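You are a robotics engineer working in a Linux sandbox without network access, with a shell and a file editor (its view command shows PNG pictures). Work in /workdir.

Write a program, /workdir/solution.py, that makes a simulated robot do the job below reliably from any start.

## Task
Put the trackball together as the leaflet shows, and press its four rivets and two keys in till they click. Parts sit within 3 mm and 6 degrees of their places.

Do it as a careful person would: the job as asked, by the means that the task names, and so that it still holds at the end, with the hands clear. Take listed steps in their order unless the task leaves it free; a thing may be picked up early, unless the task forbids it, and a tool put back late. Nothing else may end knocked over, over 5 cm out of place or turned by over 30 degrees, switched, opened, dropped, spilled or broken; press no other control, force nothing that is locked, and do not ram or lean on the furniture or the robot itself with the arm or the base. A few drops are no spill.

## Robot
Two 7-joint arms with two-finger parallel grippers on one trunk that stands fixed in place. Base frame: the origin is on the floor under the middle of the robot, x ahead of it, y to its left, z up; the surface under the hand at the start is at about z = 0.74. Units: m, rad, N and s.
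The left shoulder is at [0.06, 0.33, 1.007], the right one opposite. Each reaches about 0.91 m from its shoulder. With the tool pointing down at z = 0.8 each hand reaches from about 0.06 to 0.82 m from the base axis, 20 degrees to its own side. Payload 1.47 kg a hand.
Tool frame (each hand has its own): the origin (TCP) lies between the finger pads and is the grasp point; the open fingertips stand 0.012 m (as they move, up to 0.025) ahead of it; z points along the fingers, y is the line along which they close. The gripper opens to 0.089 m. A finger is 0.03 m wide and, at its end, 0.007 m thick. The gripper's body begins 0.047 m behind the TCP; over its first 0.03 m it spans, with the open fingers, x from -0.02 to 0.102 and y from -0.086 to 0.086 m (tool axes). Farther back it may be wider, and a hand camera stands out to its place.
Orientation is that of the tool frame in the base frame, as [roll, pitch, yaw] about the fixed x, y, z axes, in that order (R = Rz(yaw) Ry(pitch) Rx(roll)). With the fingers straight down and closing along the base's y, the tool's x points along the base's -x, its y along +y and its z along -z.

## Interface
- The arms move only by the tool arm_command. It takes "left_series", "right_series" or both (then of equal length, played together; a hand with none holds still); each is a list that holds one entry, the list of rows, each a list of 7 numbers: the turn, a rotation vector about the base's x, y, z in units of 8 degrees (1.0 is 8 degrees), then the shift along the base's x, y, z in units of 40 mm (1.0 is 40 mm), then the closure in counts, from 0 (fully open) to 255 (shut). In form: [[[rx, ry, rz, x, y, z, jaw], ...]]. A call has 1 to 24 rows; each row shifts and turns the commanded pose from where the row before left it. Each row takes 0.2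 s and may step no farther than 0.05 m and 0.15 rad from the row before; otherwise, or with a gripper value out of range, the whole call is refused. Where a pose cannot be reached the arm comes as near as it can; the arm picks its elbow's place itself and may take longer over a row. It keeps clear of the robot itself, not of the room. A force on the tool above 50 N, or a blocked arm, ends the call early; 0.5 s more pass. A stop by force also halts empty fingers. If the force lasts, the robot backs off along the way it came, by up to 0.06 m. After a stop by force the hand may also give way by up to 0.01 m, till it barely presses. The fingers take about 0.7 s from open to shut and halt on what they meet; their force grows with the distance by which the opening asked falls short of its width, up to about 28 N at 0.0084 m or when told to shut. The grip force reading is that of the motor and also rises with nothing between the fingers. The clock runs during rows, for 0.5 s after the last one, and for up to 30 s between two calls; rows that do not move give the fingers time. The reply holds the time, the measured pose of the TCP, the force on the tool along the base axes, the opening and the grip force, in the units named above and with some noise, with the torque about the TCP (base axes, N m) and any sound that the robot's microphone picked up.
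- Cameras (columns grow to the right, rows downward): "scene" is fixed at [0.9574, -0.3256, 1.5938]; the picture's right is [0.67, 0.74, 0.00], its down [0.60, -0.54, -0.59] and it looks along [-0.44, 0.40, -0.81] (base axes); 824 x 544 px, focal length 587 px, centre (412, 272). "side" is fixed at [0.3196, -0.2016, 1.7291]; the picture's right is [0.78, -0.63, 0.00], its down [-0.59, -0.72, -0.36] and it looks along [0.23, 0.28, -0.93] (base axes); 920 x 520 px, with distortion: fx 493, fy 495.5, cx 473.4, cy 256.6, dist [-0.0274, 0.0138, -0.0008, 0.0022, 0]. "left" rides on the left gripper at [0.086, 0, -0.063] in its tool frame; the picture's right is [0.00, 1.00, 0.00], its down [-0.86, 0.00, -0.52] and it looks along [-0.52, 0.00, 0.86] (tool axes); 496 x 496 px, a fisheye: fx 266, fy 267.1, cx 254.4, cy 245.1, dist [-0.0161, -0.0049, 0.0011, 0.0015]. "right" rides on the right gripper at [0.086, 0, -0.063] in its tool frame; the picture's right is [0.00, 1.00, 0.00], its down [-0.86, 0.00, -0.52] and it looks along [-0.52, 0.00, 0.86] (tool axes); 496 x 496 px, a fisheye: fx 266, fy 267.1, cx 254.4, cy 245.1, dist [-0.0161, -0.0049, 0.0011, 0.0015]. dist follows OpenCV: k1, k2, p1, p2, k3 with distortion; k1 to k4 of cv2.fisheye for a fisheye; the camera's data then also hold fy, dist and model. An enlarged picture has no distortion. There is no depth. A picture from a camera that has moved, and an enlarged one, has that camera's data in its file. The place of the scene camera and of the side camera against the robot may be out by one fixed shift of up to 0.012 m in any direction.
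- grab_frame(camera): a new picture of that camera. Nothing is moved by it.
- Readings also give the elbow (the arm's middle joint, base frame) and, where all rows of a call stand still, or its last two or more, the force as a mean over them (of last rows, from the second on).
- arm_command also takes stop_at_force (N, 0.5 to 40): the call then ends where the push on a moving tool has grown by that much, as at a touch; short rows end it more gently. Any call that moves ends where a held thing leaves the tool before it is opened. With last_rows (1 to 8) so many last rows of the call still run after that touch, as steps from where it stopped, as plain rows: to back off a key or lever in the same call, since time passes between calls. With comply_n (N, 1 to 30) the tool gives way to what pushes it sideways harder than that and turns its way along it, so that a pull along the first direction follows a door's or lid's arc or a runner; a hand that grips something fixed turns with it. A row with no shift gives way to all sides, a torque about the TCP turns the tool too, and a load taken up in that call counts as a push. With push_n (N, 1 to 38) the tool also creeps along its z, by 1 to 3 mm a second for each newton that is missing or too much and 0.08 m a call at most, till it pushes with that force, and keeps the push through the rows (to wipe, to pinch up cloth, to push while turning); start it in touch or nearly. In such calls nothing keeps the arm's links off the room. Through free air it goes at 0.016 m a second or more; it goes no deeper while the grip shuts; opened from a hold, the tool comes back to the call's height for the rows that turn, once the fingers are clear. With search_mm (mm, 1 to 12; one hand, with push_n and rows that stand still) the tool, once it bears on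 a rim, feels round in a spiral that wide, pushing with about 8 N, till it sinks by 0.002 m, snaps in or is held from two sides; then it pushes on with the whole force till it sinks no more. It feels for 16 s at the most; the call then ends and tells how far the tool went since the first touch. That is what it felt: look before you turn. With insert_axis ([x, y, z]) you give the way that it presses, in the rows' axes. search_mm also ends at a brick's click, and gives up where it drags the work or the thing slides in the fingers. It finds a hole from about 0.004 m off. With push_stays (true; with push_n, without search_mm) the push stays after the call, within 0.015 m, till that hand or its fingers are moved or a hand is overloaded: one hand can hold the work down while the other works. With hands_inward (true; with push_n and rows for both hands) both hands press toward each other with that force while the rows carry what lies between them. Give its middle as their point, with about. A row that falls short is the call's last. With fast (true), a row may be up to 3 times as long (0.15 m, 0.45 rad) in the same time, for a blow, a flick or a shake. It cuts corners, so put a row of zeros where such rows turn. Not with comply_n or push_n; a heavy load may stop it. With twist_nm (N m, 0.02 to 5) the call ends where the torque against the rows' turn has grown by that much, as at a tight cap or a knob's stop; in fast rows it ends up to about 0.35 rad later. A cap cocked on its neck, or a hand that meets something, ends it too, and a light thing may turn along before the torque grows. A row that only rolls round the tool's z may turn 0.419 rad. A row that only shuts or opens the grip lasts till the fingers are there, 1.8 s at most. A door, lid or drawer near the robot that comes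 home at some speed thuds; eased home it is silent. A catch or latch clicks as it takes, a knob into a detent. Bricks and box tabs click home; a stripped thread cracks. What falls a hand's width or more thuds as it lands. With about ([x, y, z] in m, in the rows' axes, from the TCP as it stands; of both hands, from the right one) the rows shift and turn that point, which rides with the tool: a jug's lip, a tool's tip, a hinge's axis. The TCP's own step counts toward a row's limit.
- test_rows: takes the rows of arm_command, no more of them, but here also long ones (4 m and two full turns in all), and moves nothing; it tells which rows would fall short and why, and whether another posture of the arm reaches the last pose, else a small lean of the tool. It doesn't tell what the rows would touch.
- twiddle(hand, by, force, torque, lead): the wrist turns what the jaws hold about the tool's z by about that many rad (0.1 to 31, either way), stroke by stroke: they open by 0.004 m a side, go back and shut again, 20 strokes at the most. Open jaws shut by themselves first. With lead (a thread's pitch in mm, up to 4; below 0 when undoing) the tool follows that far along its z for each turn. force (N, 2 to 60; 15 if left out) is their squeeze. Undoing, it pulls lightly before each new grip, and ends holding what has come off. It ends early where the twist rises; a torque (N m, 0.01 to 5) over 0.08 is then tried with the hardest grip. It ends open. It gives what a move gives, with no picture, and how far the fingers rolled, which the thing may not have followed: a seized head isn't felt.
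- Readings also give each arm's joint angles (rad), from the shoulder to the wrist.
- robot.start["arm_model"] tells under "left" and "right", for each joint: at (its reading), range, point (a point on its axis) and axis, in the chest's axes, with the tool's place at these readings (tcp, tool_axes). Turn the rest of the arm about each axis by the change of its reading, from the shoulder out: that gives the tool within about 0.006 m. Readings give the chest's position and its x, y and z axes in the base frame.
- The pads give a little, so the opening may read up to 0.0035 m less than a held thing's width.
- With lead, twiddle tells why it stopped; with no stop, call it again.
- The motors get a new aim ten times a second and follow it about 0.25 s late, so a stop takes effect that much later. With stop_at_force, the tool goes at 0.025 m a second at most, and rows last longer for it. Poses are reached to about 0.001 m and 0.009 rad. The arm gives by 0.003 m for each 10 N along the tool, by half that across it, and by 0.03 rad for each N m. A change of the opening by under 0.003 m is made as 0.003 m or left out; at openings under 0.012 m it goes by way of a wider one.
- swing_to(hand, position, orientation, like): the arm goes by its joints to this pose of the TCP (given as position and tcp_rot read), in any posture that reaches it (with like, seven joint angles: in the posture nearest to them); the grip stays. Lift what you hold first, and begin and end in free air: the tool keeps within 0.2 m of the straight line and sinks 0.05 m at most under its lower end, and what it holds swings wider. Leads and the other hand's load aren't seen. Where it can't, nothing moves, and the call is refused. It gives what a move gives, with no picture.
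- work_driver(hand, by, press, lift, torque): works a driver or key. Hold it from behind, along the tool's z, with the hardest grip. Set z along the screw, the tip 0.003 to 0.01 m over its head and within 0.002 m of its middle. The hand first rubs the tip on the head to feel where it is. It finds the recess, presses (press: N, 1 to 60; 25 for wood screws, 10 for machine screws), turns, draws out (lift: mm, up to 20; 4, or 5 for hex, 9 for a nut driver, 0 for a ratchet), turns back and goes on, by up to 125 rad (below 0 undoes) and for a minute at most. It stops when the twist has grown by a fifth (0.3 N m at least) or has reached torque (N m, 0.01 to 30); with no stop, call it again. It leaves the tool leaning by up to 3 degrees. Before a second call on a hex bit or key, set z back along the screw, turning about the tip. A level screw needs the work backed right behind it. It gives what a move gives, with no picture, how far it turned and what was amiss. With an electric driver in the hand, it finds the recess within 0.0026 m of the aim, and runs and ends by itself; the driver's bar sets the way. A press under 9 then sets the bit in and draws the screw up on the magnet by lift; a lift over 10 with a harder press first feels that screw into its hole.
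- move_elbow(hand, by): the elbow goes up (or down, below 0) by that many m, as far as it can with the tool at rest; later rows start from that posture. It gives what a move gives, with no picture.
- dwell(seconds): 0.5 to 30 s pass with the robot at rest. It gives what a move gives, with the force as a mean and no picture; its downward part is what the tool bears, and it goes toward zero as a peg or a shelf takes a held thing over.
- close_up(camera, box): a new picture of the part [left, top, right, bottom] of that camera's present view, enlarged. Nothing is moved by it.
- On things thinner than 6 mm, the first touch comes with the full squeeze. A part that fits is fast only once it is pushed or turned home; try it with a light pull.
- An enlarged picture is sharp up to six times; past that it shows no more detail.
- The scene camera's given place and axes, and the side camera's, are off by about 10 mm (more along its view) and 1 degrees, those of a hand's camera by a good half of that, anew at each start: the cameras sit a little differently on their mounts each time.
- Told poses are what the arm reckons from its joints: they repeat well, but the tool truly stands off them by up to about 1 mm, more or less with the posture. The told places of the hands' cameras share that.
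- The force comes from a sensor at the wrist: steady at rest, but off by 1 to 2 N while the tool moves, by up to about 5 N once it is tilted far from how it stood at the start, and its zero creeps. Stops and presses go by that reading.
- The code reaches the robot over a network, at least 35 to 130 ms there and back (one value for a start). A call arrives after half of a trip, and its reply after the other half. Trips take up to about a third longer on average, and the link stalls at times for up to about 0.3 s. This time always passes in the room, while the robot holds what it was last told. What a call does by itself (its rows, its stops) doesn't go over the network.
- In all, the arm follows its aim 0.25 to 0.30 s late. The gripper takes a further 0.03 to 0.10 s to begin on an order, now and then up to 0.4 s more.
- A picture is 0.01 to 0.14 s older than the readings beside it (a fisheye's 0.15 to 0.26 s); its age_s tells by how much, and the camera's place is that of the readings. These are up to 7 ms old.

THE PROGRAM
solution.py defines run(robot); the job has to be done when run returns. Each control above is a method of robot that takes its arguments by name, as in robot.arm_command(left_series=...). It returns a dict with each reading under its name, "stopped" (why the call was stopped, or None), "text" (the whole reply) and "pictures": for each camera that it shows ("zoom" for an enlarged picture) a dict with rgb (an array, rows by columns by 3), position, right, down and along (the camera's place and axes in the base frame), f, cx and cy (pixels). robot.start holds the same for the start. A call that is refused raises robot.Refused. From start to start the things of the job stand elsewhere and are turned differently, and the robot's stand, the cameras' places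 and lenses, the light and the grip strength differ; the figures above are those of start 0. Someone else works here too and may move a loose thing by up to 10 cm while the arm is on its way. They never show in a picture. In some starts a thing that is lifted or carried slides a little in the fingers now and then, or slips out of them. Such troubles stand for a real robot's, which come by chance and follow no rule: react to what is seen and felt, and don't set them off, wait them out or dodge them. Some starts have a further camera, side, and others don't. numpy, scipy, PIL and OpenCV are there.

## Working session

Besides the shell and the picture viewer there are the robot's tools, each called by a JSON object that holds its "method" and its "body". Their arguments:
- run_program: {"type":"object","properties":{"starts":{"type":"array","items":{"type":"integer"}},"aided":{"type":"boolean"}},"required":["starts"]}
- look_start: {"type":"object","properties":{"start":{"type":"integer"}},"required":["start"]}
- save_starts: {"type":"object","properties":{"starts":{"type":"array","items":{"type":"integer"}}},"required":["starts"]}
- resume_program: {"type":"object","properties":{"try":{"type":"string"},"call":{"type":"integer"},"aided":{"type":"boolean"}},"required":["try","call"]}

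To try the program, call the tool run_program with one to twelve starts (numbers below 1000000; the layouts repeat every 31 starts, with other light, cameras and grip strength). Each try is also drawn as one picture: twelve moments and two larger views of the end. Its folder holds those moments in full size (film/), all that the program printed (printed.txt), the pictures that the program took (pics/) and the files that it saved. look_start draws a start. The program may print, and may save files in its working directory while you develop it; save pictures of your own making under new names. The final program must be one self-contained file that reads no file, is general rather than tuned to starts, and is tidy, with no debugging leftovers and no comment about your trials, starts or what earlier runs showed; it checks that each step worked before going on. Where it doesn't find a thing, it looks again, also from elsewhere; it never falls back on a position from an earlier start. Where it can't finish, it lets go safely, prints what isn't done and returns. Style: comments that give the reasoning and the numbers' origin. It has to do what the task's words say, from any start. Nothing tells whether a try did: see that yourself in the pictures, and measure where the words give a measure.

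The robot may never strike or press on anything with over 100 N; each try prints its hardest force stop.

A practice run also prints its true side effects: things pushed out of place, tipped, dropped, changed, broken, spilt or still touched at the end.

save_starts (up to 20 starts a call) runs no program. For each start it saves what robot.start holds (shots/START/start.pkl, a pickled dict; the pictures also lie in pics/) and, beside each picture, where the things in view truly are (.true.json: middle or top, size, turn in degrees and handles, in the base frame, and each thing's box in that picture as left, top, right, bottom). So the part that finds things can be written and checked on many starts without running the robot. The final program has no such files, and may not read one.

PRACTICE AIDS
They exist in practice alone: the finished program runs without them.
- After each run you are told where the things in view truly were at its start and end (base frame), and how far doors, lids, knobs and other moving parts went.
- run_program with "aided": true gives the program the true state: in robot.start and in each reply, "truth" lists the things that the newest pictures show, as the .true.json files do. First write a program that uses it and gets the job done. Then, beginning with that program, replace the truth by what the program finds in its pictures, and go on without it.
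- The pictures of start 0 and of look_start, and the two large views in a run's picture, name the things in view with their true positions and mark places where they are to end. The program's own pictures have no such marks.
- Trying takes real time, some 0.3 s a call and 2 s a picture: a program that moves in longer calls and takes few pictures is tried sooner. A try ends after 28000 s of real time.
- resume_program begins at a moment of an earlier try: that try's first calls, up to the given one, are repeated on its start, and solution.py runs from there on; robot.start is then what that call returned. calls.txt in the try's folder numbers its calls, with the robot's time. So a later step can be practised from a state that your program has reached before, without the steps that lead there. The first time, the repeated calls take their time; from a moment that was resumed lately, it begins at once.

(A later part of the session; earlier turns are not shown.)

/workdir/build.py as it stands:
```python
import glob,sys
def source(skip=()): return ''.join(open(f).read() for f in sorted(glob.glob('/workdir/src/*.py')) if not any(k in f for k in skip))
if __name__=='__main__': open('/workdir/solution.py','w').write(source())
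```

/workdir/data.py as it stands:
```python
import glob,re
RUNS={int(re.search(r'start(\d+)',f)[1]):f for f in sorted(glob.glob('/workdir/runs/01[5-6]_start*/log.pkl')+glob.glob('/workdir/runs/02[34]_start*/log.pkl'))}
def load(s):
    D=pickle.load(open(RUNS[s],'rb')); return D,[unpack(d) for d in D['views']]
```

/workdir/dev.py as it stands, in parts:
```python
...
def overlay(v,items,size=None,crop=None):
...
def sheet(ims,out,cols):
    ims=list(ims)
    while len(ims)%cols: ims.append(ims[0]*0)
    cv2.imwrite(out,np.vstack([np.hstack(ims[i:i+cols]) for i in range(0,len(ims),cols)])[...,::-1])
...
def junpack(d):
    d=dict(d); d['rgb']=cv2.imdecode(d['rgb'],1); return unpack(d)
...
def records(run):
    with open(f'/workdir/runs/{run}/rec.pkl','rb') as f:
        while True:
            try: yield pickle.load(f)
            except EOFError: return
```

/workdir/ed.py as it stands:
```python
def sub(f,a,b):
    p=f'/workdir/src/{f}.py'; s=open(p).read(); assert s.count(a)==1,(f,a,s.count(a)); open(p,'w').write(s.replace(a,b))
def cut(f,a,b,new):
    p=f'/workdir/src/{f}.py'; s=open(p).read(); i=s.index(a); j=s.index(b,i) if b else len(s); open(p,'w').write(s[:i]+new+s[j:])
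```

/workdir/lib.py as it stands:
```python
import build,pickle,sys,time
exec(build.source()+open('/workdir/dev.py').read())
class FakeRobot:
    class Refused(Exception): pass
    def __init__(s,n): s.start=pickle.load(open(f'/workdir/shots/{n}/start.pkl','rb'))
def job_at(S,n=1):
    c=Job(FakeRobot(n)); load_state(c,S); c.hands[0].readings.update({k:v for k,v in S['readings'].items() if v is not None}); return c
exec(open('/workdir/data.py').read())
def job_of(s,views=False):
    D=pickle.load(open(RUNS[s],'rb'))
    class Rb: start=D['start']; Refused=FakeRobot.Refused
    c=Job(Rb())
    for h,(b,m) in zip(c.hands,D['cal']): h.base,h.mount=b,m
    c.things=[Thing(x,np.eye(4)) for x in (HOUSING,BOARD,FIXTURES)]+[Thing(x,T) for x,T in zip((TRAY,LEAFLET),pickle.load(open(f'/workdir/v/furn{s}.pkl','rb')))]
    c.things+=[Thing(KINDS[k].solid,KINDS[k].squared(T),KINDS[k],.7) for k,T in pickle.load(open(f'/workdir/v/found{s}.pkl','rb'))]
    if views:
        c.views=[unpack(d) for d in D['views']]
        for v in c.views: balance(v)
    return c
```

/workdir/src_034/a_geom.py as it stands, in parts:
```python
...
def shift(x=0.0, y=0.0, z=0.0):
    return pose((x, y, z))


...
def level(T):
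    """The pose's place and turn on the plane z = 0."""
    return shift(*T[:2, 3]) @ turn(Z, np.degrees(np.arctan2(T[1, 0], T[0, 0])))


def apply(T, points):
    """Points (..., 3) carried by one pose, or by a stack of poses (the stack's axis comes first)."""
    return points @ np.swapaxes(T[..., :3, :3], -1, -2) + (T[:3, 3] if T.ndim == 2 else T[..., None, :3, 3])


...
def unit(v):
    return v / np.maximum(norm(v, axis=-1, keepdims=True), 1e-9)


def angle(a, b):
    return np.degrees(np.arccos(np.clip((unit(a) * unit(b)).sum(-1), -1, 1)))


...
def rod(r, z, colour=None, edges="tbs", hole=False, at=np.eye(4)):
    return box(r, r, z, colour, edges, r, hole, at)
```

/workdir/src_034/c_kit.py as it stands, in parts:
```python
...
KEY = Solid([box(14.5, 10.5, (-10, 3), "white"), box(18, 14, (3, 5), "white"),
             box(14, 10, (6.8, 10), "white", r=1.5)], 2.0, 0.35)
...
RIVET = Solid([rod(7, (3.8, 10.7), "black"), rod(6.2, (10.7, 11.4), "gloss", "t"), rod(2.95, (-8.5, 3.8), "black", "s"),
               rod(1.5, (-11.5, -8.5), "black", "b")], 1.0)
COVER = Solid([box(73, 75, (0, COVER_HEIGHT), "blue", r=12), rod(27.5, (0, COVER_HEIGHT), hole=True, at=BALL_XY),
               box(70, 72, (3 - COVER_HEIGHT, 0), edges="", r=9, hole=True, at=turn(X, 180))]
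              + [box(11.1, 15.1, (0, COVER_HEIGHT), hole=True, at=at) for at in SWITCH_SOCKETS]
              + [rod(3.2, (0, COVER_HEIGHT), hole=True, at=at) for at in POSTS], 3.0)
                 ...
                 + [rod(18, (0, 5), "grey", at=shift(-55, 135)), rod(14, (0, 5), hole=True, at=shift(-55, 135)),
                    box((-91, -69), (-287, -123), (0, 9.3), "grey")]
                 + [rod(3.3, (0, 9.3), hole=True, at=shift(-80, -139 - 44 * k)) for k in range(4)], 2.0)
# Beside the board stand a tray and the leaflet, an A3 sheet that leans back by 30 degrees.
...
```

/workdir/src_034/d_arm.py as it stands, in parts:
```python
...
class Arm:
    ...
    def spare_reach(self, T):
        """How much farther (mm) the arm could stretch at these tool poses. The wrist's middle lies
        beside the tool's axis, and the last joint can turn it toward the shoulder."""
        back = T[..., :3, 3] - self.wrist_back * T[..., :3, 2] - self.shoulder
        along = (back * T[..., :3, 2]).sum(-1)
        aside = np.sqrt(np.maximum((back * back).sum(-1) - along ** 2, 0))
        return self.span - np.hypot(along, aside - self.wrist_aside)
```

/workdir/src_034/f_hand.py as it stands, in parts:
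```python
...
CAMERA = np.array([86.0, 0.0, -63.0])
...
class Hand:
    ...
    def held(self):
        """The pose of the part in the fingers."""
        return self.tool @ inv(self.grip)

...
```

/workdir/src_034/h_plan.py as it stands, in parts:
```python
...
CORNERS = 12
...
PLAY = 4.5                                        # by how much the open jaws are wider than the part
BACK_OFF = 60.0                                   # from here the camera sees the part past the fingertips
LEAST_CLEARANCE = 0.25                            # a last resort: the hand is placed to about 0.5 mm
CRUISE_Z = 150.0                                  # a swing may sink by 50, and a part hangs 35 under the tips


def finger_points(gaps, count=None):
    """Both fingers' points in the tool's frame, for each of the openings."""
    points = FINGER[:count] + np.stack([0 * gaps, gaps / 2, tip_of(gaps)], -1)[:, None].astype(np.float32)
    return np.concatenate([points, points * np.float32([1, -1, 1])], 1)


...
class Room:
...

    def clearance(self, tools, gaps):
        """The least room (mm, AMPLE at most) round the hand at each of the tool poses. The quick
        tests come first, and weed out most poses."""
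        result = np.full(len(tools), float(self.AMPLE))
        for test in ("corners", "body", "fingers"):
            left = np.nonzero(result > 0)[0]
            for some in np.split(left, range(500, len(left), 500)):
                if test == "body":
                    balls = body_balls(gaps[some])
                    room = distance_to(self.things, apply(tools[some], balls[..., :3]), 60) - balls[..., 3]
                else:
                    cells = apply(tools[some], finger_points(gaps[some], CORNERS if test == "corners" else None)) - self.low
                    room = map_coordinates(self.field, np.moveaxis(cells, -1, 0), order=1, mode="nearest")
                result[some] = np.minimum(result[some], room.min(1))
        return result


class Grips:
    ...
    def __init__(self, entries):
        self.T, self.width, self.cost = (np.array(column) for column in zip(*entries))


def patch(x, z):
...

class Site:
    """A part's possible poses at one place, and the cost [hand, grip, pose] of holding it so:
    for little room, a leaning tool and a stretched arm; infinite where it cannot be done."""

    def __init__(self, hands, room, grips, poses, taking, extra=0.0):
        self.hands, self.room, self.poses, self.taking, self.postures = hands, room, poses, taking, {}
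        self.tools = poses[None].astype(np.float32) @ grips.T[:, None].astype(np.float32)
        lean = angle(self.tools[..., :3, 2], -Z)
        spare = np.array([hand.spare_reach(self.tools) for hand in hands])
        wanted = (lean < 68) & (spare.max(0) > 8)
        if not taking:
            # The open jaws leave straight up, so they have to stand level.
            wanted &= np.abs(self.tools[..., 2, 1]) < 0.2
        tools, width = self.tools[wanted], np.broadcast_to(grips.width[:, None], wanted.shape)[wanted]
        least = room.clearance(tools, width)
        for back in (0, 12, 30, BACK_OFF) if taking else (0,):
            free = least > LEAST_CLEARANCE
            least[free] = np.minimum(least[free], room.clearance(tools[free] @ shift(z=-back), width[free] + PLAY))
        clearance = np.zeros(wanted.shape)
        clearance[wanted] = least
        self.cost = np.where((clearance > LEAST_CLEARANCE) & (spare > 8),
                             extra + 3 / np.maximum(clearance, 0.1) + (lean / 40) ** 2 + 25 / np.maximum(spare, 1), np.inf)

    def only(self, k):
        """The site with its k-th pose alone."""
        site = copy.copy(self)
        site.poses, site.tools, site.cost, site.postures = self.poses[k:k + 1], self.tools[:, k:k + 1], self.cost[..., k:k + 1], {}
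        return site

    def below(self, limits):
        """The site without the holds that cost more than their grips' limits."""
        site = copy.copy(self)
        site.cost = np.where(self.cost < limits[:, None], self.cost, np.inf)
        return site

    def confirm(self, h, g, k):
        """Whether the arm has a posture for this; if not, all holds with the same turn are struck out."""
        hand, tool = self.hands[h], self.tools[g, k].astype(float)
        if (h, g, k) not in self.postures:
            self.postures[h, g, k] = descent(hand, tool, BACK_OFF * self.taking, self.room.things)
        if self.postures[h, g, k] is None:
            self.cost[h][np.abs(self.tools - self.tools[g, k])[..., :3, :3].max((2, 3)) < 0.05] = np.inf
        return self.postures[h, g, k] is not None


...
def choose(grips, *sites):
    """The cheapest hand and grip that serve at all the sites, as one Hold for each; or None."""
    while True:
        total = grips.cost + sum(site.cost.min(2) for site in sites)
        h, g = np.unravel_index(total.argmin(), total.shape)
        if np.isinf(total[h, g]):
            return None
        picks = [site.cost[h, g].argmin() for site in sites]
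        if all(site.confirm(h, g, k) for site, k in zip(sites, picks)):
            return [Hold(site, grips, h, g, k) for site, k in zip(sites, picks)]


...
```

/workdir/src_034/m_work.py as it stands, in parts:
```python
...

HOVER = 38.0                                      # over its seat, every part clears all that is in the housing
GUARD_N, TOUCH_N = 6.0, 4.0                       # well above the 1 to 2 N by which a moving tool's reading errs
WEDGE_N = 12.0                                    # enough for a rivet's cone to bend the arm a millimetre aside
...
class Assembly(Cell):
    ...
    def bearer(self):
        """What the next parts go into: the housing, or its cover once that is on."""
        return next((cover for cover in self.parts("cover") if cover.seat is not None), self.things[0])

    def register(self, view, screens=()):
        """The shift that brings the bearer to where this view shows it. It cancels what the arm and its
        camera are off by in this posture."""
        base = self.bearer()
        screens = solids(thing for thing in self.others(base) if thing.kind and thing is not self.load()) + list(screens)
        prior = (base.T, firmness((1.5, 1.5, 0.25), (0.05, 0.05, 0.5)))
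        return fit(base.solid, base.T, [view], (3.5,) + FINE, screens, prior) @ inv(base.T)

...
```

View /workdir/v/p.jpg

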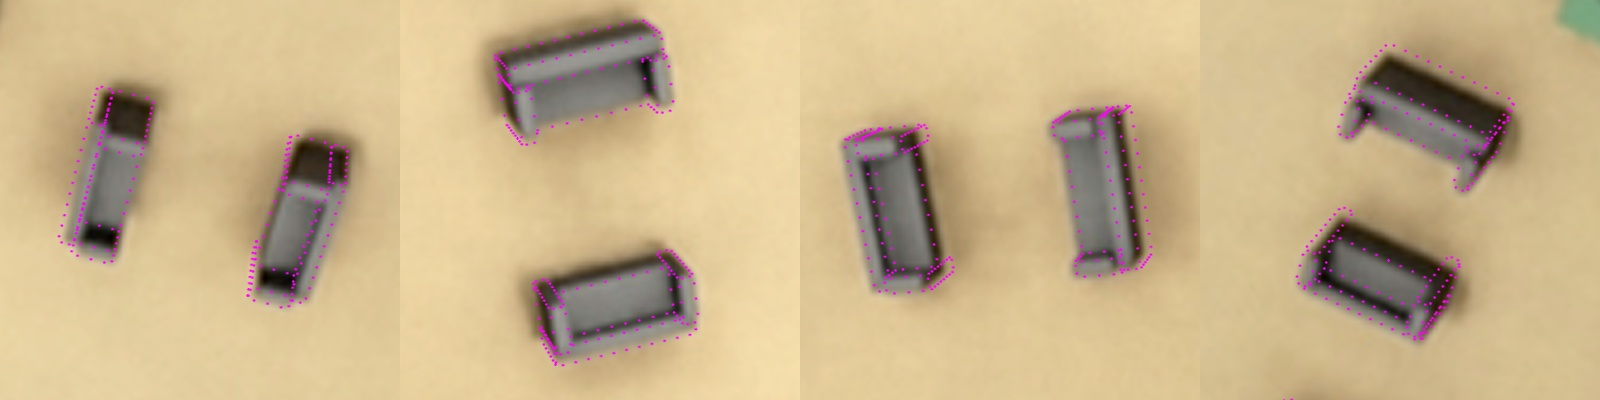

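```bash
cd /workdir && f(){ sed -n "/$2/,/$3/p" runs/034_start$1/log.txt | grep -v "register\|^Step\|REFUSED\|  audit 0" | sed 's/ call .*//' | cut -c1-210; echo; }; f 60 "== 2 idler 0" "== 3 sensor"; f 57 "== 6 switch 0" "== 7 ball"; f 58 "== 11 rivet 0" "== 9 rivet"; f 65 "== 13 key 0" "== 14 key"
```

```text
== 2 idler 0 t 226
    [160] 6.0 FORCE tip [127.0, 40.3, 15.8] gap 20.4
  took idler [130.7, 36.2, 3.6] left 16.0 gap 20.4 lean 41 cost 9.6 match 0.78 of 0.69 off [0.6, -0.3, -0.0] pic 7 the hand met something on its way down
  stock 4 gone [] new 
== 2 idler 1 t 269
  took idler [130.7, 36.2, 3.6] left 16.0 gap 0.0 lean 41 cost 11.1 match 0.78 of 0.69 off [0.6, -0.2, -0.0] pic 8 the idler is not rightly in the fingers
  stock 4 gone [] new idl[136,30,-2]0.58/1
== 2 idler 2 t 313
  stock 4 gone [] new idl[136,30,-2]0.59/1
== 2 idler 3 t 333
  stock 4 gone [] new idl[136,30,-2]0.58/0
== 2 idler 4 t 357
  stock 4 gone [] new idl[136,30,-2]0.58/0
== 2 idler 5 t 378
  took idler [136.2, 29.6, -2.0] right 34.2 gap 34.4 lean 45 cost 12.5 match 0.77 of 0.58 off [0.3, 0.3, 0.0] pic 9 
    [249] 4.0 FORCE tip [-157.2, -60.7, 11.4] gap 34.4
  laid down [-145.0, -60.0, 7.9] lean 0 
== 2 idler 6 t 414
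  took idler [-145.0, -60.0, 7.9] right 34.2 gap 34.0 lean 0 cost 1.8 match 0.8 of 0.58 off [1.5, -0.1, -0.0] pic 10 
  held [-1.1, -1.3, 1.0, -0.0, 0.0, 0.0] 0.86 pic 11
  feel True 2 drop 0.0 lean 15 | 0.5,0.0,2.1~ 0.7,0.1,-0.4~
== 3 sensor 0 t 463

== 6 switch 0 t 645
  took switch [-70.9, 343.3, -0.0] left 12 gap 12.2 lean 60 cost 4.0 match 0.91 of 0.76 off [-0.4, -0.1, 0.0] pic 23 
  held [0.0, 0.0, 0.0, -0.0, -0.0, -0.0] 0.21 pic 24
    [373] 4.0 FORCE tip [-71.1, 341.2, 9.7] gap 12.2
  laid down [-70.9, 343.3, -0.0] lean 60 
  stock 4 gone [] new swi[-70,343,1]0.76/90
== 6 switch 1 t 711
  took switch [-70.5, 343.0, 0.6] left 12 gap 12.2 lean 60 cost 5.2 match 0.9 of 0.76 off [-0.3, 0.4, 0.0] pic 25 
  held [-0.8, -0.5, -0.8, -0.1, 3.0, -0.1] 0.48 pic 26
  feel True 21 drop 0.0 lean 33 | 0.3,-0.2,5.3~ 0.3,0.4,6.4 -0.1,0.1,5.3~ 0.0,0.1,4.3 .. 1.8,-1.5,6.7 1.1,1.4,6.6 -0.8,-0.4,3.0~ -1.9,-0.0,0.3~
  stock 4 gone [] new 
== 6 switch 2 t 825
  took switch [-50.6, 29.4, 32.9] right 12 gap 12.5 lean 17 cost 2.1 match 0.87 of 0.81 off [0.2, -0.5, -0.0] pic 28 
  held [-0.7, -0.5, -0.1, 0.1, 0.6, -0.1] 0.74 pic 29
  feel True 2 drop 0.0 lean 1 | 0.2,0.1,3.9~ 0.2,0.5,0.3~
== 7 ball 0 t 878

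== 11 rivet 0 t 968
  took rivet [-9.7, -303.3, 7.2] right 14.0 gap 13.7 lean 1 cost 3.1 match 0.84 of 0.81 off [0.1, 0.8, 0.0] pic 39 
    [572] 4.0 FORCE tip [-152.8, -60.9, 7.5] gap 13.7
  laid down [-144.3, -76.2, 5.5] lean 17 
== 11 rivet 1 t 1033
  took rivet [-144.3, -76.3, 5.5] right 14.0 gap 13.7 lean 13 cost 5.7 match 0.84 of 0.81 off [1.7, -0.7, -0.0] pic 40 
  held [-0.2, -0.8, -0.1, -0.0, 0.6, 0.0] 0.93 pic 41
  feel False 31 drop 7.0 lean 61 | 0.1,0.1,15.1~ -1.1,-0.2,15.3 1.5,0.3,14.9 0.3,-0.6,15.2~ .. -2.4,0.8,14.9~ 0.2,0.1,15.2 3.2,0.1,15.1~ 3.0,0.8,34.9~
  held [-0.2, -0.1, -0.2, -0.0, 0.4, 0.0] 0.94 pic 42
  feel False 31 drop 7.0 lean 61 | -0.0,0.6,15.2~ -0.8,-1.1,15.3 1.2,-0.1,15.3~ -0.9,-0.0,15.6 .. 0.8,2.2,15.3 -3.4,-0.7,15.3~ -0.5,-0.9,15.5 -1.2,-0.6,37.1~
  held [-0.0, 0.1, -0.0, 0.0, 0.4, -0.1] 0.94 pic 43
  feel False 31 drop 7.0 lean 61 | 0.2,0.0,15.4 -1.2,0.5,15.3~ -1.2,-0.7,15.6 1.6,-0.3,15.5~ .. 1.5,1.0,15.4 -0.0,-0.9,15.3 -1.5,2.5,15.2~ -1.7,2.3,35.1~
  laid down [-144.3, -76.2, 5.5] lean 13 
  stock 4 gone [] new riv[-144,-76,5]0.69/71
== 11 rivet 2 t 1300
  took rivet [-143.7, -76.4, 5.3] right 14.0 gap 14.0 lean 51 cost 6.8 match 0.86 of 0.69 off [0.3, 0.4, 0.0] pic 44 
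  held [0.7, -0.6, -0.8, -0.2, 5.0, 0.1] 0.87 pic 45
  laid down [-143.8, -76.4, 5.3] lean 51 
  stock 4 gone ['rivet'] new riv[-99,-138,7]0.69/89 riv[-143,-79,5]0.67/73
== 11 rivet 3 t 1358
  took rivet [-143.0, -78.5, 4.9] right 14.0 gap 13.7 lean 53 cost 7.2 match 0.86 of 0.67 off [0.3, 0.4, 0.0] pic 46 
  held [-0.0, -0.4, -0.1, 0.1, -0.7, -0.0] 0.89 pic 47
  feel True 6 drop 7.0 lean 19 | 0.2,-0.6,14.6~ 0.2,0.5,14.5 0.9,0.3,14.5~ -0.7,0.4,14.6 1.6,0.1,12.4~ 0.9,0.4,5.1~
  audit 8:0.85/0.4,0.2,1 9:0.84/0.5,1.5,0 10:0.83/0.7,1.5,2 11:0.80/0.5,1.7,1 base [0.7, -0.1, -0.4] pic 48
== 12 rivet 0 t 1434
    [794] 6.0 FORCE tip [-141.9, -169.4, 20.8] gap 40.9
  took key [-135.0, -170.2, 10.2] right 36 gap 40.9 lean 1 cost 1.5 match 0.69 of 0.65 off [0.6, 0.7, -0.0] pic 49 the hand met something on its way down
  stock 4 gone ['key'] new key[-147,-142,9]0.63/1
== 12 rivet 1 t 1478
  took rivet [-98.6, -137.8, 6.7] right 23.0 gap 22.7 lean 1 cost 6.3 match 0.89 of 0.69 off [-0.8, 0.7, 0.0] pic 50 
    [821] 4.0 FORCE tip [-154.7, -56.0, 3.0] gap 22.7
  laid down [-144.6, -58.6, 6.9] lean 0 
== 12 rivet 2 t 1522
  took rivet [-144.6, -58.5, 6.9] right 14.0 gap 13.7 lean 0 cost 2.8 match 0.85 of 0.69 off [-0.4, 0.1, 0.0] pic 51 
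  laid down [-145.0, -31.4, 5.5] lean 17 
== 12 rivet 3 t 1566
  took rivet [-145.0, -31.5, 5.5] left 14.0 gap 18.8 lean 63 cost 7.1 match 0.27 of 0.69 off [-1.5, -0.6, 0.0] pic 52 the rivet is not where it was
  stock 4 gone ['key'] new riv[-144,-34,6]0.71/72 key[-146,-143,11]0.64/2
== 12 rivet 4 t 1599
  took rivet [-144.3, -33.8, 6.1] left 14.0 gap 14.0 lean 12 cost 6.6 match 0.89 of 0.71 off [-1.5, -0.4, 0.0] pic 53 
  held [0.8, 1.3, 0.6, 0.1, 0.6, -0.3] 0.93 pic 54
  feel False 31 drop 3.0 lean 60 | 0.8,-0.1,16.6 -1.4,0.2,16.3~ -1.8,-0.7,16.8 -3.0,0.8,16.5~ .. 0.3,-1.0,16.3 1.6,0.6,16.4~ -0.6,2.6,16.3 -0.9,2.4,38.0~
  held [0.2, -0.1, 0.2, 0.1, 0.6, -0.1] 0.93 pic 55
  feel True 20 drop 3.0 lean 61 | 0.7,-0.4,15.9~ -1.6,0.8,16.0 -0.6,-0.4,16.0~ -2.2,-0.6,16.0 .. -1.0,0.7,15.8~ -4.4,0.5,13.0~ -4.0,0.4,12.7 !-3.9,0.3,5.4
  audit 8:0.85/0.8,0.9,1 9:0.81/0.4,2.7,0 10:0.84/0.3,1.8,1 11:0.78/0.5,2.6,1 12:0.85/0.8,1.6,2 base [1.2, 0.1, -0.1] pic 56
== 9 rivet 0 t 1762
== 11 rivet 0 t 1793
    [965] HEARD snap tip [75.1, -55.4, 72.3]
== 12 rivet 0 t 1810
    [973] HEARD snap tip [76.9, 59.5, 73.3]
    [973] 22 FORCE tip [76.9, 59.5, 73.3] gap 0.0
== 13 key 0 t 1827
  took key [-146.2, -142.6, 11.0] left 28 gap 28.0 lean 2 cost 2.5 match 0.74 of 0.64 off [0.6, 0.4, 0.0] pic 57 
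  held [-0.4, 0.6, 0.3, -0.2, 0.3, 0.4] 0.59 pic 58
  feel True 2 drop 6.0 lean 0 | 0.4,-0.3,10.2~ 0.2,-0.4,5.5~
  audit 8:0.85/0.3,0.4,0 9:0.80/0.3,0.8,0 10:0.84/0.4,0.5,2 11:0.81/0.3,0.7,1 12:0.85/0.5,0.3,1 13:0.68/0.4,2.0,4 base [0.8, 0.1, -0.2] pic 59
== 14 key 0 t 1871
  took key [-110.0, -334.4, -0.2] right 36 gap 40.0 lean 17 cost 2.7 match 0.67 of 0.61 off [-0.2, 0.3, 0.0] pic 60 the key is not where it was
  stock 4 gone [] new key[-110,-334,0]0.62/1
== 14 key 1 t 1904
  took key [-110.4, -333.6, -0.3] right 28 gap 28.0 lean 15 cost 7.0 match 0.7 of 0.62 off [0.2, 0.9, 0.0] pic 61 
  held [-0.3, -1.7, -0.8, 0.0, 3.0, -0.2] 0.55 pic 62
  feel True 2 drop 6.0 lean 18 | 0.5,0.3,10.1~ 0.5,0.4,4.8~
  audit 8:0.85/0.5,0.0,0 9:0.82/0.3,0.3,0 10:0.85/0.5,0.3,2 11:0.84/0.3,0.3,2 12:0.84/0.5,0.3,1 13:0.66/0.7,1.6,3 14:0.72/0.5,2.0,3 base [0.8, -0.1, -0.3] pic 63
== 13 key 0 t 1949
    [1061] HEARD snap tip [-49.2, -30.2, 68.2]
    [1061] 22 FORCE tip [-49.2, -30.2, 68.2] gap 0.0
== 14 key 0 t 1967
    [1068] HEARD snap tip [-50.0, 30.2, 68.1]
    [1068] 22 FORCE tip [-50.0, 30.2, 68.1] gap 0.0
  audit 8:0.85/1.2,0.8,1 9:0.80/0.9,1.3,0 10:0.83/1.0,0.7,0 11:0.82/1.0,1.4,2 12:0.86/0.8,0.7,1 13:0.68/0.3,1.6,3 14:0.70/0.9,1.2,3 base [1.6, -0.1, 0.1] pic 64
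The trackball is together, and its rivets and keys have clicked.

== 13 key 0 t 1019
  took key [-110.4, -334.4, 5.2] right 28 gap 28.1 lean 16 cost 1.9 match 0.69 of 0.58 off [0.7, -0.4, -0.0] pic 41 
  held [-0.3, -1.3, -0.3, 0.1, -1.9, -0.3] 0.62 pic 42
  feel False 31 drop 6.0 lean 2 | 0.2,-0.5,13.0 -0.4,0.5,12.7 0.4,0.1,12.7 -0.7,0.4,12.8~ .. -2.7,0.5,13.5 -2.4,-0.7,13.8 0.1,0.1,12.6~ 0.4,-0.1,36.2~
  held [-0.1, -0.0, -0.1, 0.1, 0.3, -0.1] 0.61 pic 43
  feel False 33 drop 6.0 lean 1 | -0.0,0.2,12.2~ 0.6,-0.9,12.4 0.8,1.0,12.0~ 0.3,-0.8,12.4 .. !-0.3,0.5,11.3~ 0.7,-0.7,11.8 2.9,0.5,14.4 3.6,-0.3,38.2~
  held [-0.0, 0.3, -0.0, 0.2, 0.9, 0.1] 0.58 pic 44
  feel True 49 drop 6.0 lean 1 | -0.3,0.1,11.4~ -0.3,0.1,11.4 !-0.6,0.5,11.1 0.6,-0.9,13.9 .. 1.4,0.5,13.7 0.2,0.2,10.6~ 0.1,1.4,9.7 !-0.1,1.9,9.4~
  audit 8:0.86/1.4,0.3,0 9:0.75/0.6,0.4,1 10:0.77/0.4,0.6,1 11:0.82/0.5,0.5,1 12:0.82/0.5,0.5,1 13:0.59/2.2,7.5,21 base [-0.1, -0.7, 0.0] pic 45
  stock 4 gone ['key'] new key[-45,-31,68]0.51/153
  stock 8 gone ['key'] new 
== 13 key 1 t 1366
  took key [-110.3, -220.2, 10.0] right 28 gap 32.4 lean 14 cost 2.3 match 0.65 of 0.62 off [0.2, -0.2, 0.0] pic 46 the key is not where it was
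  stock 4 gone [] new key[-110,-220,10]0.61/1
  stock 8 gone [] new key[-49,-31,62]0.64/25
== 13 key 2 t 1477
  took key [-49.3, -31.0, 62.1] left 36 gap 36.0 lean 10 cost 2.9 match 0.81 of 0.64 off [0.9, 0.0, 0.0] pic 47 
  held [0.1, -0.2, -0.6, 0.2, 0.4, -0.4] 0.55 pic 48
  feel True 3 drop 6.0 lean 14 | 0.7,-0.3,14.0 -1.0,0.8,10.8~ -0.8,0.8,6.3~
  audit 8:0.86/0.5,0.4,0 9:0.76/0.4,0.5,0 10:0.81/0.6,0.7,1 11:0.77/0.1,0.5,2 12:0.84/0.2,0.7,2 13:0.65/0.4,3.4,4 base [0.9, -0.0, 0.1] pic 49
== 14 key 0 t 1555
== 13 key 0 t 1604
    [932] HEARD snap tip [-48.4, -29.7, 64.4]
    [932] 22 FORCE tip [-48.4, -29.7, 64.4] gap 0.0
== 14 key 0 t 1619
```

```bash
cd /workdir && sed -n "/== 11 rivet 1/,/== 9 rivet/p" runs/034_start58/log.txt | grep register | tr '\n' ' '; cat > t50.py <<'E'
from lib import *
R=list(records('034_start58')); ims=[]
G=[r for r in R if r['tag']=='grip' and r['call']>570]
for r in (G[0],G[4],G[5]):
    c=job_at(r['state']); h=c.hands[r['side']=='right']; v=junpack(r['view']); b=c.bearer(); M=c.register(v,[(RIVET,h.held)])
    print(r['call'],h.joints,'spare',h.spare_reach(h.tool).round(),'held',h.held[:3,3],h.held[:3,2],'eye',v.eye,'cover',b.T[:3,3],(M@b.T)[:3,3])
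    ims.append(overlay(v,[(RIVET,h.held),(COVER,M@b.T)],530))
sheet([i[:530] for i in ims],'v/p.jpg',3)
E
python3 t50.py
```

```text
  register [-3.7, -4.0, -0.7, -0.4]   register [-3.1, -3.5, -0.7, -0.4]   register [-3.9, -3.4, -0.7, -0.7]   register [-0.1, -1.6, -0.1, -0.3]   register [-0.3, -1.6, -0.1, -0.3]   register [5.6, -5.3, 1.2, -0.6]   register [4.9, -3.7, 1.1, -0.5] 592 [ 0.34  0.88 -0.08  1.59 -0.58 -0.44 -2.68] spare 125.0 held [ 62.92 -63.74  91.7 ] [0.01 0.01 1.  ] eye [ -36.98 -122.21   75.27] cover [ 0.76 -0.   24.89] [-2.83 -3.96 24.2 ]
768 [0.34 0.97 0.04 0.97 0.14 0.89 2.64] spare 26.0 held [ 63.15 -63.66  91.9 ] [-0.02 -0.    1.  ] eye [ -22.32 -149.89  150.58] cover [ 0.76 -0.   24.89] [ 0.42 -1.53 24.83]
876 [ 0.08  0.84  0.06  1.67 -0.76 -0.49 -2.7 ] spare 147.0 held [65.05 62.03 90.97] [0.01 0.   1.  ] eye [-41.53 127.92  77.02] cover [ 0.69 -0.09 24.22] [ 6.49 -5.4  25.38]
```

View /workdir/v/p.jpg

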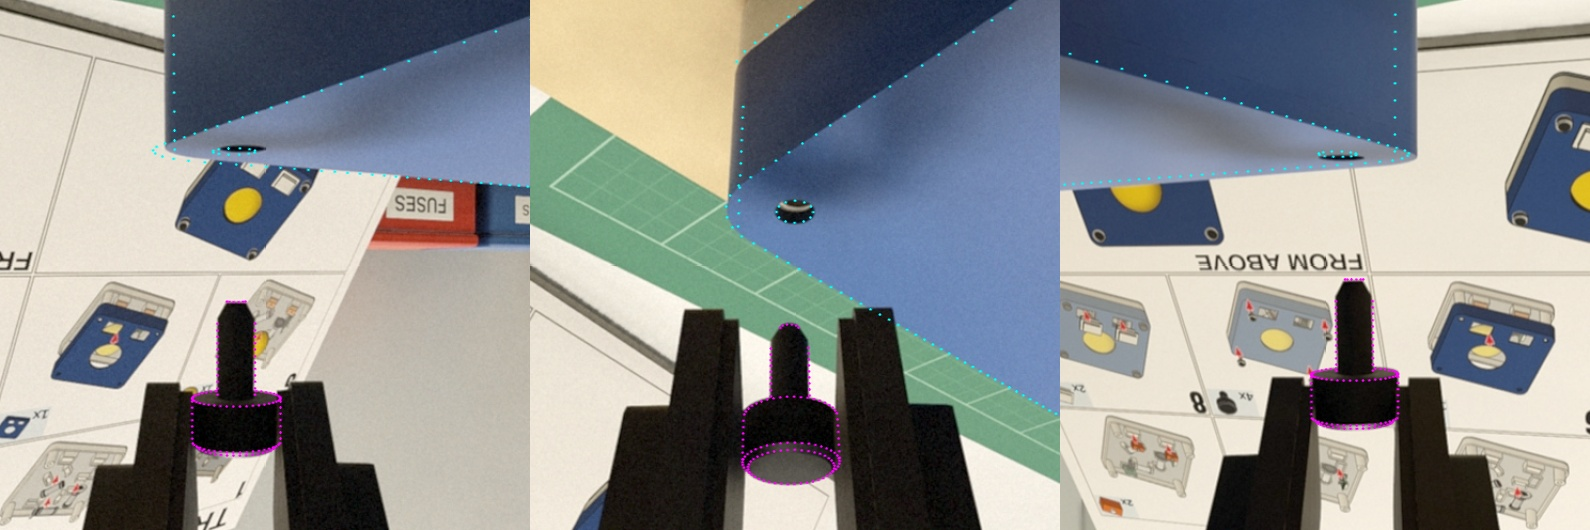

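```bash
cd /workdir && sed -n '/^def firmness/,/^def search/p' src/e_sight.py | head -70; sed -n "/== 13 key 0/,/== 13 key 1/p" runs/034_start65/log.txt | grep register | head -3 | tr '\n' ' '; cat > t50.py <<'E'
from lib import *
R=list(records('034_start65')); ims=[]
G=[k for k,r in enumerate(R) if r['tag']=='feel' and r['kind']=='key']
r=R[G[0]-2]; v=junpack(r['view']); ims.append(overlay(v,[(KEY,r['part'][1])],400)[:400])
for k in (G[0]-1,G[2]-1,G[3]-1):
    r=R[k]; c=job_at(r['state']); h=c.hands[r['side']=='right']; v=junpack(r['view']); b=c.bearer(); M=c.register(v,[(KEY,h.held)])
    print(r['call'],'held',h.held[:3,3],h.held[:3,2],h.held[:3,0],'eye',v.eye,'cover',b.T[:3,3],(M@b.T)[:3,3],(M@b.T)[:3,0])
    im=overlay(v,[(KEY,h.held),(COVER,M@b.T)],400); ims.append(cv2.copyMakeBorder(im,0,400,0,0,0)[:400])
sheet(ims,'v/p.jpg',4)
for k in G[:3]:
    print(' '.join('%.1f,%.1f,%.1f'%tuple(d[2]) for d in R[k]['dabs'][1:14]))
E
python3 t50.py
```

```text
def firmness(shift_mm, turn_degrees):
    """A prior's weight for these expected errors along and about the axes. In a fit, each of some
    hundred edge points weighs 1 per mm squared, and together they are good to about 0.05 mm."""
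    return np.diag(0.4 / np.r_[np.broadcast_to(shift_mm, 3), np.radians(np.broadcast_to(turn_degrees, 3))]) ** 2


def fit(solid, T, views, reaches, screens=(), prior=None):
    """The pose near T at which the solid's edges lie on the pictures' edges, looked for within each
    of the `reaches` (mm) in turn. Every nearby colour step pulls, and the pull narrows, so that a
    shadow beside the true edge loses out. A prior is a pose and a 6 x 6 weight for gap_between()."""
    hold = 0.05 * np.diag([1, 1, 1] + [solid.radius ** 2] * 3)
    for reach in reaches:
        found = []
        for view in views:
            points, across = view.visible_outline(solid, T, screens)
            if len(points):
                found.append((np.c_[across, np.cross(points - T[:3, 3], across)], *view.edges_near(points, across, reach)))
        if not found:
            break
        J, offsets, strengths = (np.vstack(column) for column in zip(*found))
        wish, weight = (gap_between(T, prior[0]), prior[1]) if prior else (np.zeros(6), 0 * hold)
        step = np.zeros(6)
        for width in reach * np.array([0.5, 0.5, 0.4, 0.4, 0.3, 0.3, 0.25, 0.25]):
            pull = strengths * np.exp(-0.5 * ((offsets - (J @ step)[:, None]) / width) ** 2)
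            total = pull.sum(1) + 1e-9
            trust = total / (total + 0.3)
            step = np.linalg.solve(J.T @ (J * trust[:, None]) + hold + weight,
                                   J.T @ (trust * (pull * offsets).sum(1) / total) + weight @ wish)
        T = nudge(T, step)
    return T


def support(solid, T, view, tolerance, screens=()):
    """The share of the solid's visible edge points that have a colour step within the tolerance (mm),
    and the number of these points."""
    points, across = view.visible_outline(solid, T, screens)
    if not len(points):
        return 0.0, 0
    offsets, strengths = view.edges_near(points, across, 3 * tolerance)
    return (strengths * np.exp(-0.5 * (offsets / tolerance) ** 2)).max(1).mean(), len(points)


SIGHTS, BINS = spread(160), 8


@functools.cache
def template(solid, sight):
    """A fixed number of edge points and of face points, as seen from one of the SIGHTS."""
    eye, count = 400 * SIGHTS[sight], int(40 + 1.5 * solid.radius)
    points, across = solid.outline(eye)
    faces, colours, facing = solid.surface(eye)
    some = np.linspace(0, len(points) - 1, count).astype(int)
    others = np.searchsorted(np.cumsum(facing) / facing.sum(), (np.arange(count) + 0.5) / count)
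    return points[some], across[some], faces[others], colours[others]


def gradients(plan):
    """How clear an edge there is at each pixel (0 to 1), and twice the direction across it."""
    gx, gy = cv2.Sobel(plan, -1, 0, 1) / 4, cv2.Sobel(plan, -1, 1, 0) / 4
    xx, yy, xy = (gx * gx).sum(2), (gy * gy).sum(2), (gx * gy).sum(2)
    contrast = np.hypot(xx - yy, 2 * xy) / (plan.mean(2) + 15) ** 2
    return contrast / (contrast + 0.15 ** 2), np.arctan2(2 * xy, xx - yy)


def edge_maps(plan):
    """For each of BINS directions, how clear an edge runs across that direction at or beside a pixel."""
    strength, heading = gradients(plan)
    return [cv2.dilate(strength * np.maximum(np.cos(heading - 2 * np.pi * k / BINS), 0), np.ones((3, 3)))
            for k in range(BINS)]

  register [-1.7, -0.2, -0.1, -0.0]   register [-1.5, 0.4, 0.0, 0.1]   register [-1.4, -0.5, -0.0, -0.0] 568 held [-50.54 -30.32  92.55] [-0.01  0.03  1.  ] [ 0.   -1.    0.03] eye [-50.    59.6  184.88] cover [ 1.02  0.03 24.35] [-0.65 -0.2  24.29] [ 1. -0. -0.]
640 held [-50.28 -29.83  92.25] [0. 0. 1.] [ 0. -1.  0.] eye [-49.27  59.23 185.82] cover [ 1.02  0.03 24.35] [-0.41 -0.42 24.32] [ 1. -0. -0.]
881 held [-50.89 -30.63  92.03] [0.01 0.01 1.  ] [-0.   -1.    0.01] eye [-108.04  -25.74  199.58] cover [-0.1  -0.74 24.33] [ 1.62 -0.39 24.28] [ 1.  0. -0.]
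-0.5,-0.2,13.0 0.5,0.4,12.7 0.1,-0.4,12.7 0.4,0.7,12.8 -1.1,0.9,12.9 1.0,0.1,12.5 -0.9,-0.3,12.8 0.6,-1.8,14.8 -0.1,1.0,13.6 -0.2,-1.6,15.0 -0.1,-0.9,14.9 0.1,0.8,12.3 -0.7,0.2,12.7
0.2,0.0,12.2 -1.0,-0.6,12.4 0.9,-0.8,12.0 -0.9,-0.3,12.4 0.4,-0.9,14.6 -0.5,-0.4,12.1 0.5,1.2,13.3 -0.0,0.8,13.6 -0.9,-1.9,14.4 0.5,-1.0,11.8 -1.0,-1.4,12.2 0.4,-1.6,14.5 -0.4,0.8,13.5
0.1,0.3,11.4 0.1,0.3,11.4 0.5,0.6,11.1 -0.9,-0.6,13.9 0.9,-0.6,14.0 -1.4,0.1,14.0 0.2,-0.1,14.1 -0.8,0.7,11.2 -0.5,0.9,11.2 0.1,1.2,11.1 -0.1,-0.0,14.1 -1.0,0.4,11.1 -0.8,0.6,11.1
```

View /workdir/v/p.jpg

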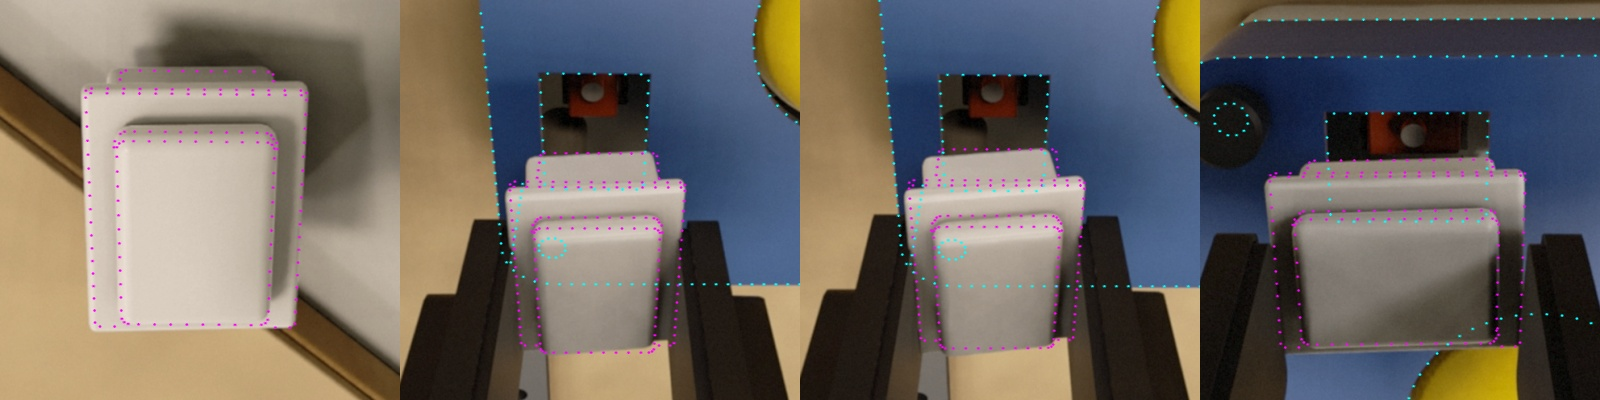

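```bash
cd /workdir
python3 - <<'E'
from ed import *
sub('c_kit','(-287, -123), (0, 9.3), "grey")','(-287, -123), (0, 10), "grey")')
sub('c_kit','rod(3.3, (0, 9.3), hole','rod(3.3, (0, 10), hole')
sub('h_plan','''BACK_OFF = 60.0                                   # from here the camera sees the part past the fingertips
''','''BACK_OFF = 60.0                                   # from here the camera sees the part past the fingertips
APPROACH = (0, 12, 30, BACK_OFF)                  # the way in is checked at these steps, each under a finger's length
HOVER = 38.0                                      # over its seat, every part clears all that is in the housing
''')
sub('m_work','''HOVER = 38.0                                      # over its seat, every part clears all that is in the housing
''','')
sub('h_plan','''    def clearance(self, tools, gaps):''','''    def at(self, points):
        return map_coordinates(self.field, np.moveaxis(points - self.low, -1, 0), order=1, mode="nearest")

    def clearance(self, tools, gaps):''')
sub('h_plan','''                    cells = apply(tools[some], finger_points(gaps[some], CORNERS if test == "corners" else None)) - self.low
                    room = map_coordinates(self.field, np.moveaxis(cells, -1, 0), order=1, mode="nearest")
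''','''                    room = self.at(apply(tools[some], finger_points(gaps[some], CORNERS if test == "corners" else None)))
''')
sub('h_plan','''        self.T, self.width, self.cost = (np.array(column) for column in zip(*entries))
''','''        self.T, self.width, self.cost = (np.array(column) for column in zip(*entries))
        self.limit = np.inf                       # the most that a grip and its hold at a site may cost
''')
cut('h_plan','class Site:','    def only(self, k):','''class Site:
    """A part's possible poses at one place, and the cost [hand, grip, pose] of holding it so: for little
    room, a poor view, a leaning tool and a stretched arm; infinite where it cannot be done."""

    def __init__(self, hands, room, grips, poses, taking, extra=0.0):
        self.hands, self.room, self.poses, self.taking, self.postures = hands, room, poses, taking, {}
        self.tools = poses[None].astype(np.float32) @ grips.T[:, None].astype(np.float32)
        lean = angle(self.tools[..., :3, 2], -Z)
        spare = np.array([hand.spare_reach(self.tools) for hand in hands])
        wanted = (lean < 68) & (spare.max(0) > 8)
        if not taking:
            # The open jaws leave straight up, so they have to stand level.
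            wanted &= np.abs(self.tools[..., 2, 1]) < 0.2
        tools, width = self.tools[wanted], np.broadcast_to(grips.width[:, None], wanted.shape)[wanted]
        least = room.clearance(tools, width)
        for back in APPROACH if taking else (0,):
            free = least > LEAST_CLEARANCE
            least[free] = np.minimum(least[free], room.clearance(tools[free] @ shift(z=-back), width[free] + PLAY))
        place = poses[:, :3, 3].mean(0)
        sight = unit((apply(tools, CAMERA - BACK_OFF * Z) if taking else apply(tools, CAMERA) + HOVER * Z) - place)
        hidden = taking & (room.at(place + np.arange(12, 80, 3)[:, None, None] * sight).min(0) < 0.5)
        # A seat is seen again from close by, but round a loose part half a millimetre more is in doubt.
        cost = np.full(wanted.shape, np.inf)
        cost[wanted] = np.where(least > LEAST_CLEARANCE, 3 / np.maximum(least - 0.5 * taking, 0.1), np.inf) \\
            + 15 * hidden + 6 * np.maximum(0.5 - sight[:, 2], 0)
        self.cost = np.where(spare > 8, extra + cost + (lean / 40) ** 2 + 25 / np.maximum(spare, 1), np.inf)

    def offers(self, grips):
        """The costs of the holds that keep within the grips' limit."""
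        return np.where(self.cost + grips.cost[:, None] < grips.limit, self.cost, np.inf)

''')
cut('h_plan','    def below(self, limits):','    def confirm(self, h, g, k):','')
sub('h_plan','total = grips.cost + sum(site.cost.min(2) for site in sites)','total = grips.cost + sum(site.offers(grips).min(2) for site in sites)')
E
cat ed.py; grep -n "def apply" -A8 src/a_geom.py; grep -n "def gap_between" -A6 src/a_geom.py; sed -n '/^class Kind/,/^def /p' src/*.py | head -60
```

```text
def sub(f,a,b):
    p=f'/workdir/src/{f}.py'; s=open(p).read(); assert s.count(a)==1,(f,a,s.count(a)); open(p,'w').write(s.replace(a,b))
def cut(f,a,b,new):
    p=f'/workdir/src/{f}.py'; s=open(p).read(); i=s.index(a); j=s.index(b,i) if b else len(s); open(p,'w').write(s[:i]+new+s[j:])
39:def apply(T, points):
40-    """Points (..., 3) carried by one pose, or by a stack of poses (the stack's axis comes first)."""
41-    return points @ np.swapaxes(T[..., :3, :3], -1, -2) + (T[:3, 3] if T.ndim == 2 else T[..., None, :3, 3])
42-
43-
44-def nudge(T, step):
45-    """T shifted by step[:3] and turned about its own origin by step[3:] (rad), in the outer axes."""
46-    return pose(T[:3, 3] + step[:3], cv2.Rodrigues(np.array(step[3:], float))[0] @ T[:3, :3])
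47-
49:def gap_between(A, B):
50-    """The step that nudge() needs to bring A to B."""
51-    return np.r_[B[:3, 3] - A[:3, 3], Rotation.from_matrix(B[:3, :3] @ A[:3, :3].T).as_rotvec()]
52-
53-
54-def unit(v):
55-    return v / np.maximum(norm(v, axis=-1, keepdims=True), 1e-9)
class Kind:
    """A sort of part. `cues` are the colours that give it away and `grain` the mm to a pixel at which it is
    searched for; `ups` the directions of its own frame that may point up when it lies about; `twins` the
    turns that leave it the same; `drops` the heights over its seat from which it may be let go."""

    def __init__(self, name, solid, count, cues, grain, ups, yaws, twins, drops):
        self.name, self.solid, self.count, self.grain = name, solid, count, grain
        self.cues, self.twins, self.drops = [COLOURS.index(colour) for colour in cues], np.array(twins), drops
        self.size = np.ptp(solid.hull, axis=0).max() / 2
        self.poses = np.array([turn(Z, yaw) @ self.lying(up) for up in ups for yaw in np.arange(yaws) * 360 / yaws])

    def lying(self, up):
        """The pose in which it rests on the plane z = 0, over the origin, with `up` pointing up."""
        T = pose(R=Rotation.align_vectors([Z], [unit(np.array(up, float))])[0].as_matrix())
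        hull = apply(T, self.solid.hull)
        return shift(*-hull.mean(0)[:2], -hull[:, 2].min()) @ T

    def squared(self, T):
        """The same pose with a round part's free spin set so that its y is level."""
        if self.solid is BALL:
            return pose(T[:3, 3])
        if len(self.twins) > 2:
            axis = Z if self.solid is RIVET else X
            return min((T @ turn(axis, a) for a in range(180)), key=lambda spun: abs(spun[2, 1]))
        return T


class Thing:
    def __init__(self, solid, T, kind=None, quality=1.0):
        self.solid, self.T, self.kind, self.quality = solid, T, kind, quality
        self.seat = None                          # where it has been put, once that is done
        self.inspected = False                    # whether it has been looked at from all round

    @property
    def middle(self):
        return apply(self.T, (self.solid.hull.min(0) + self.solid.hull.max(0)) / 2)


def solids(things):
```

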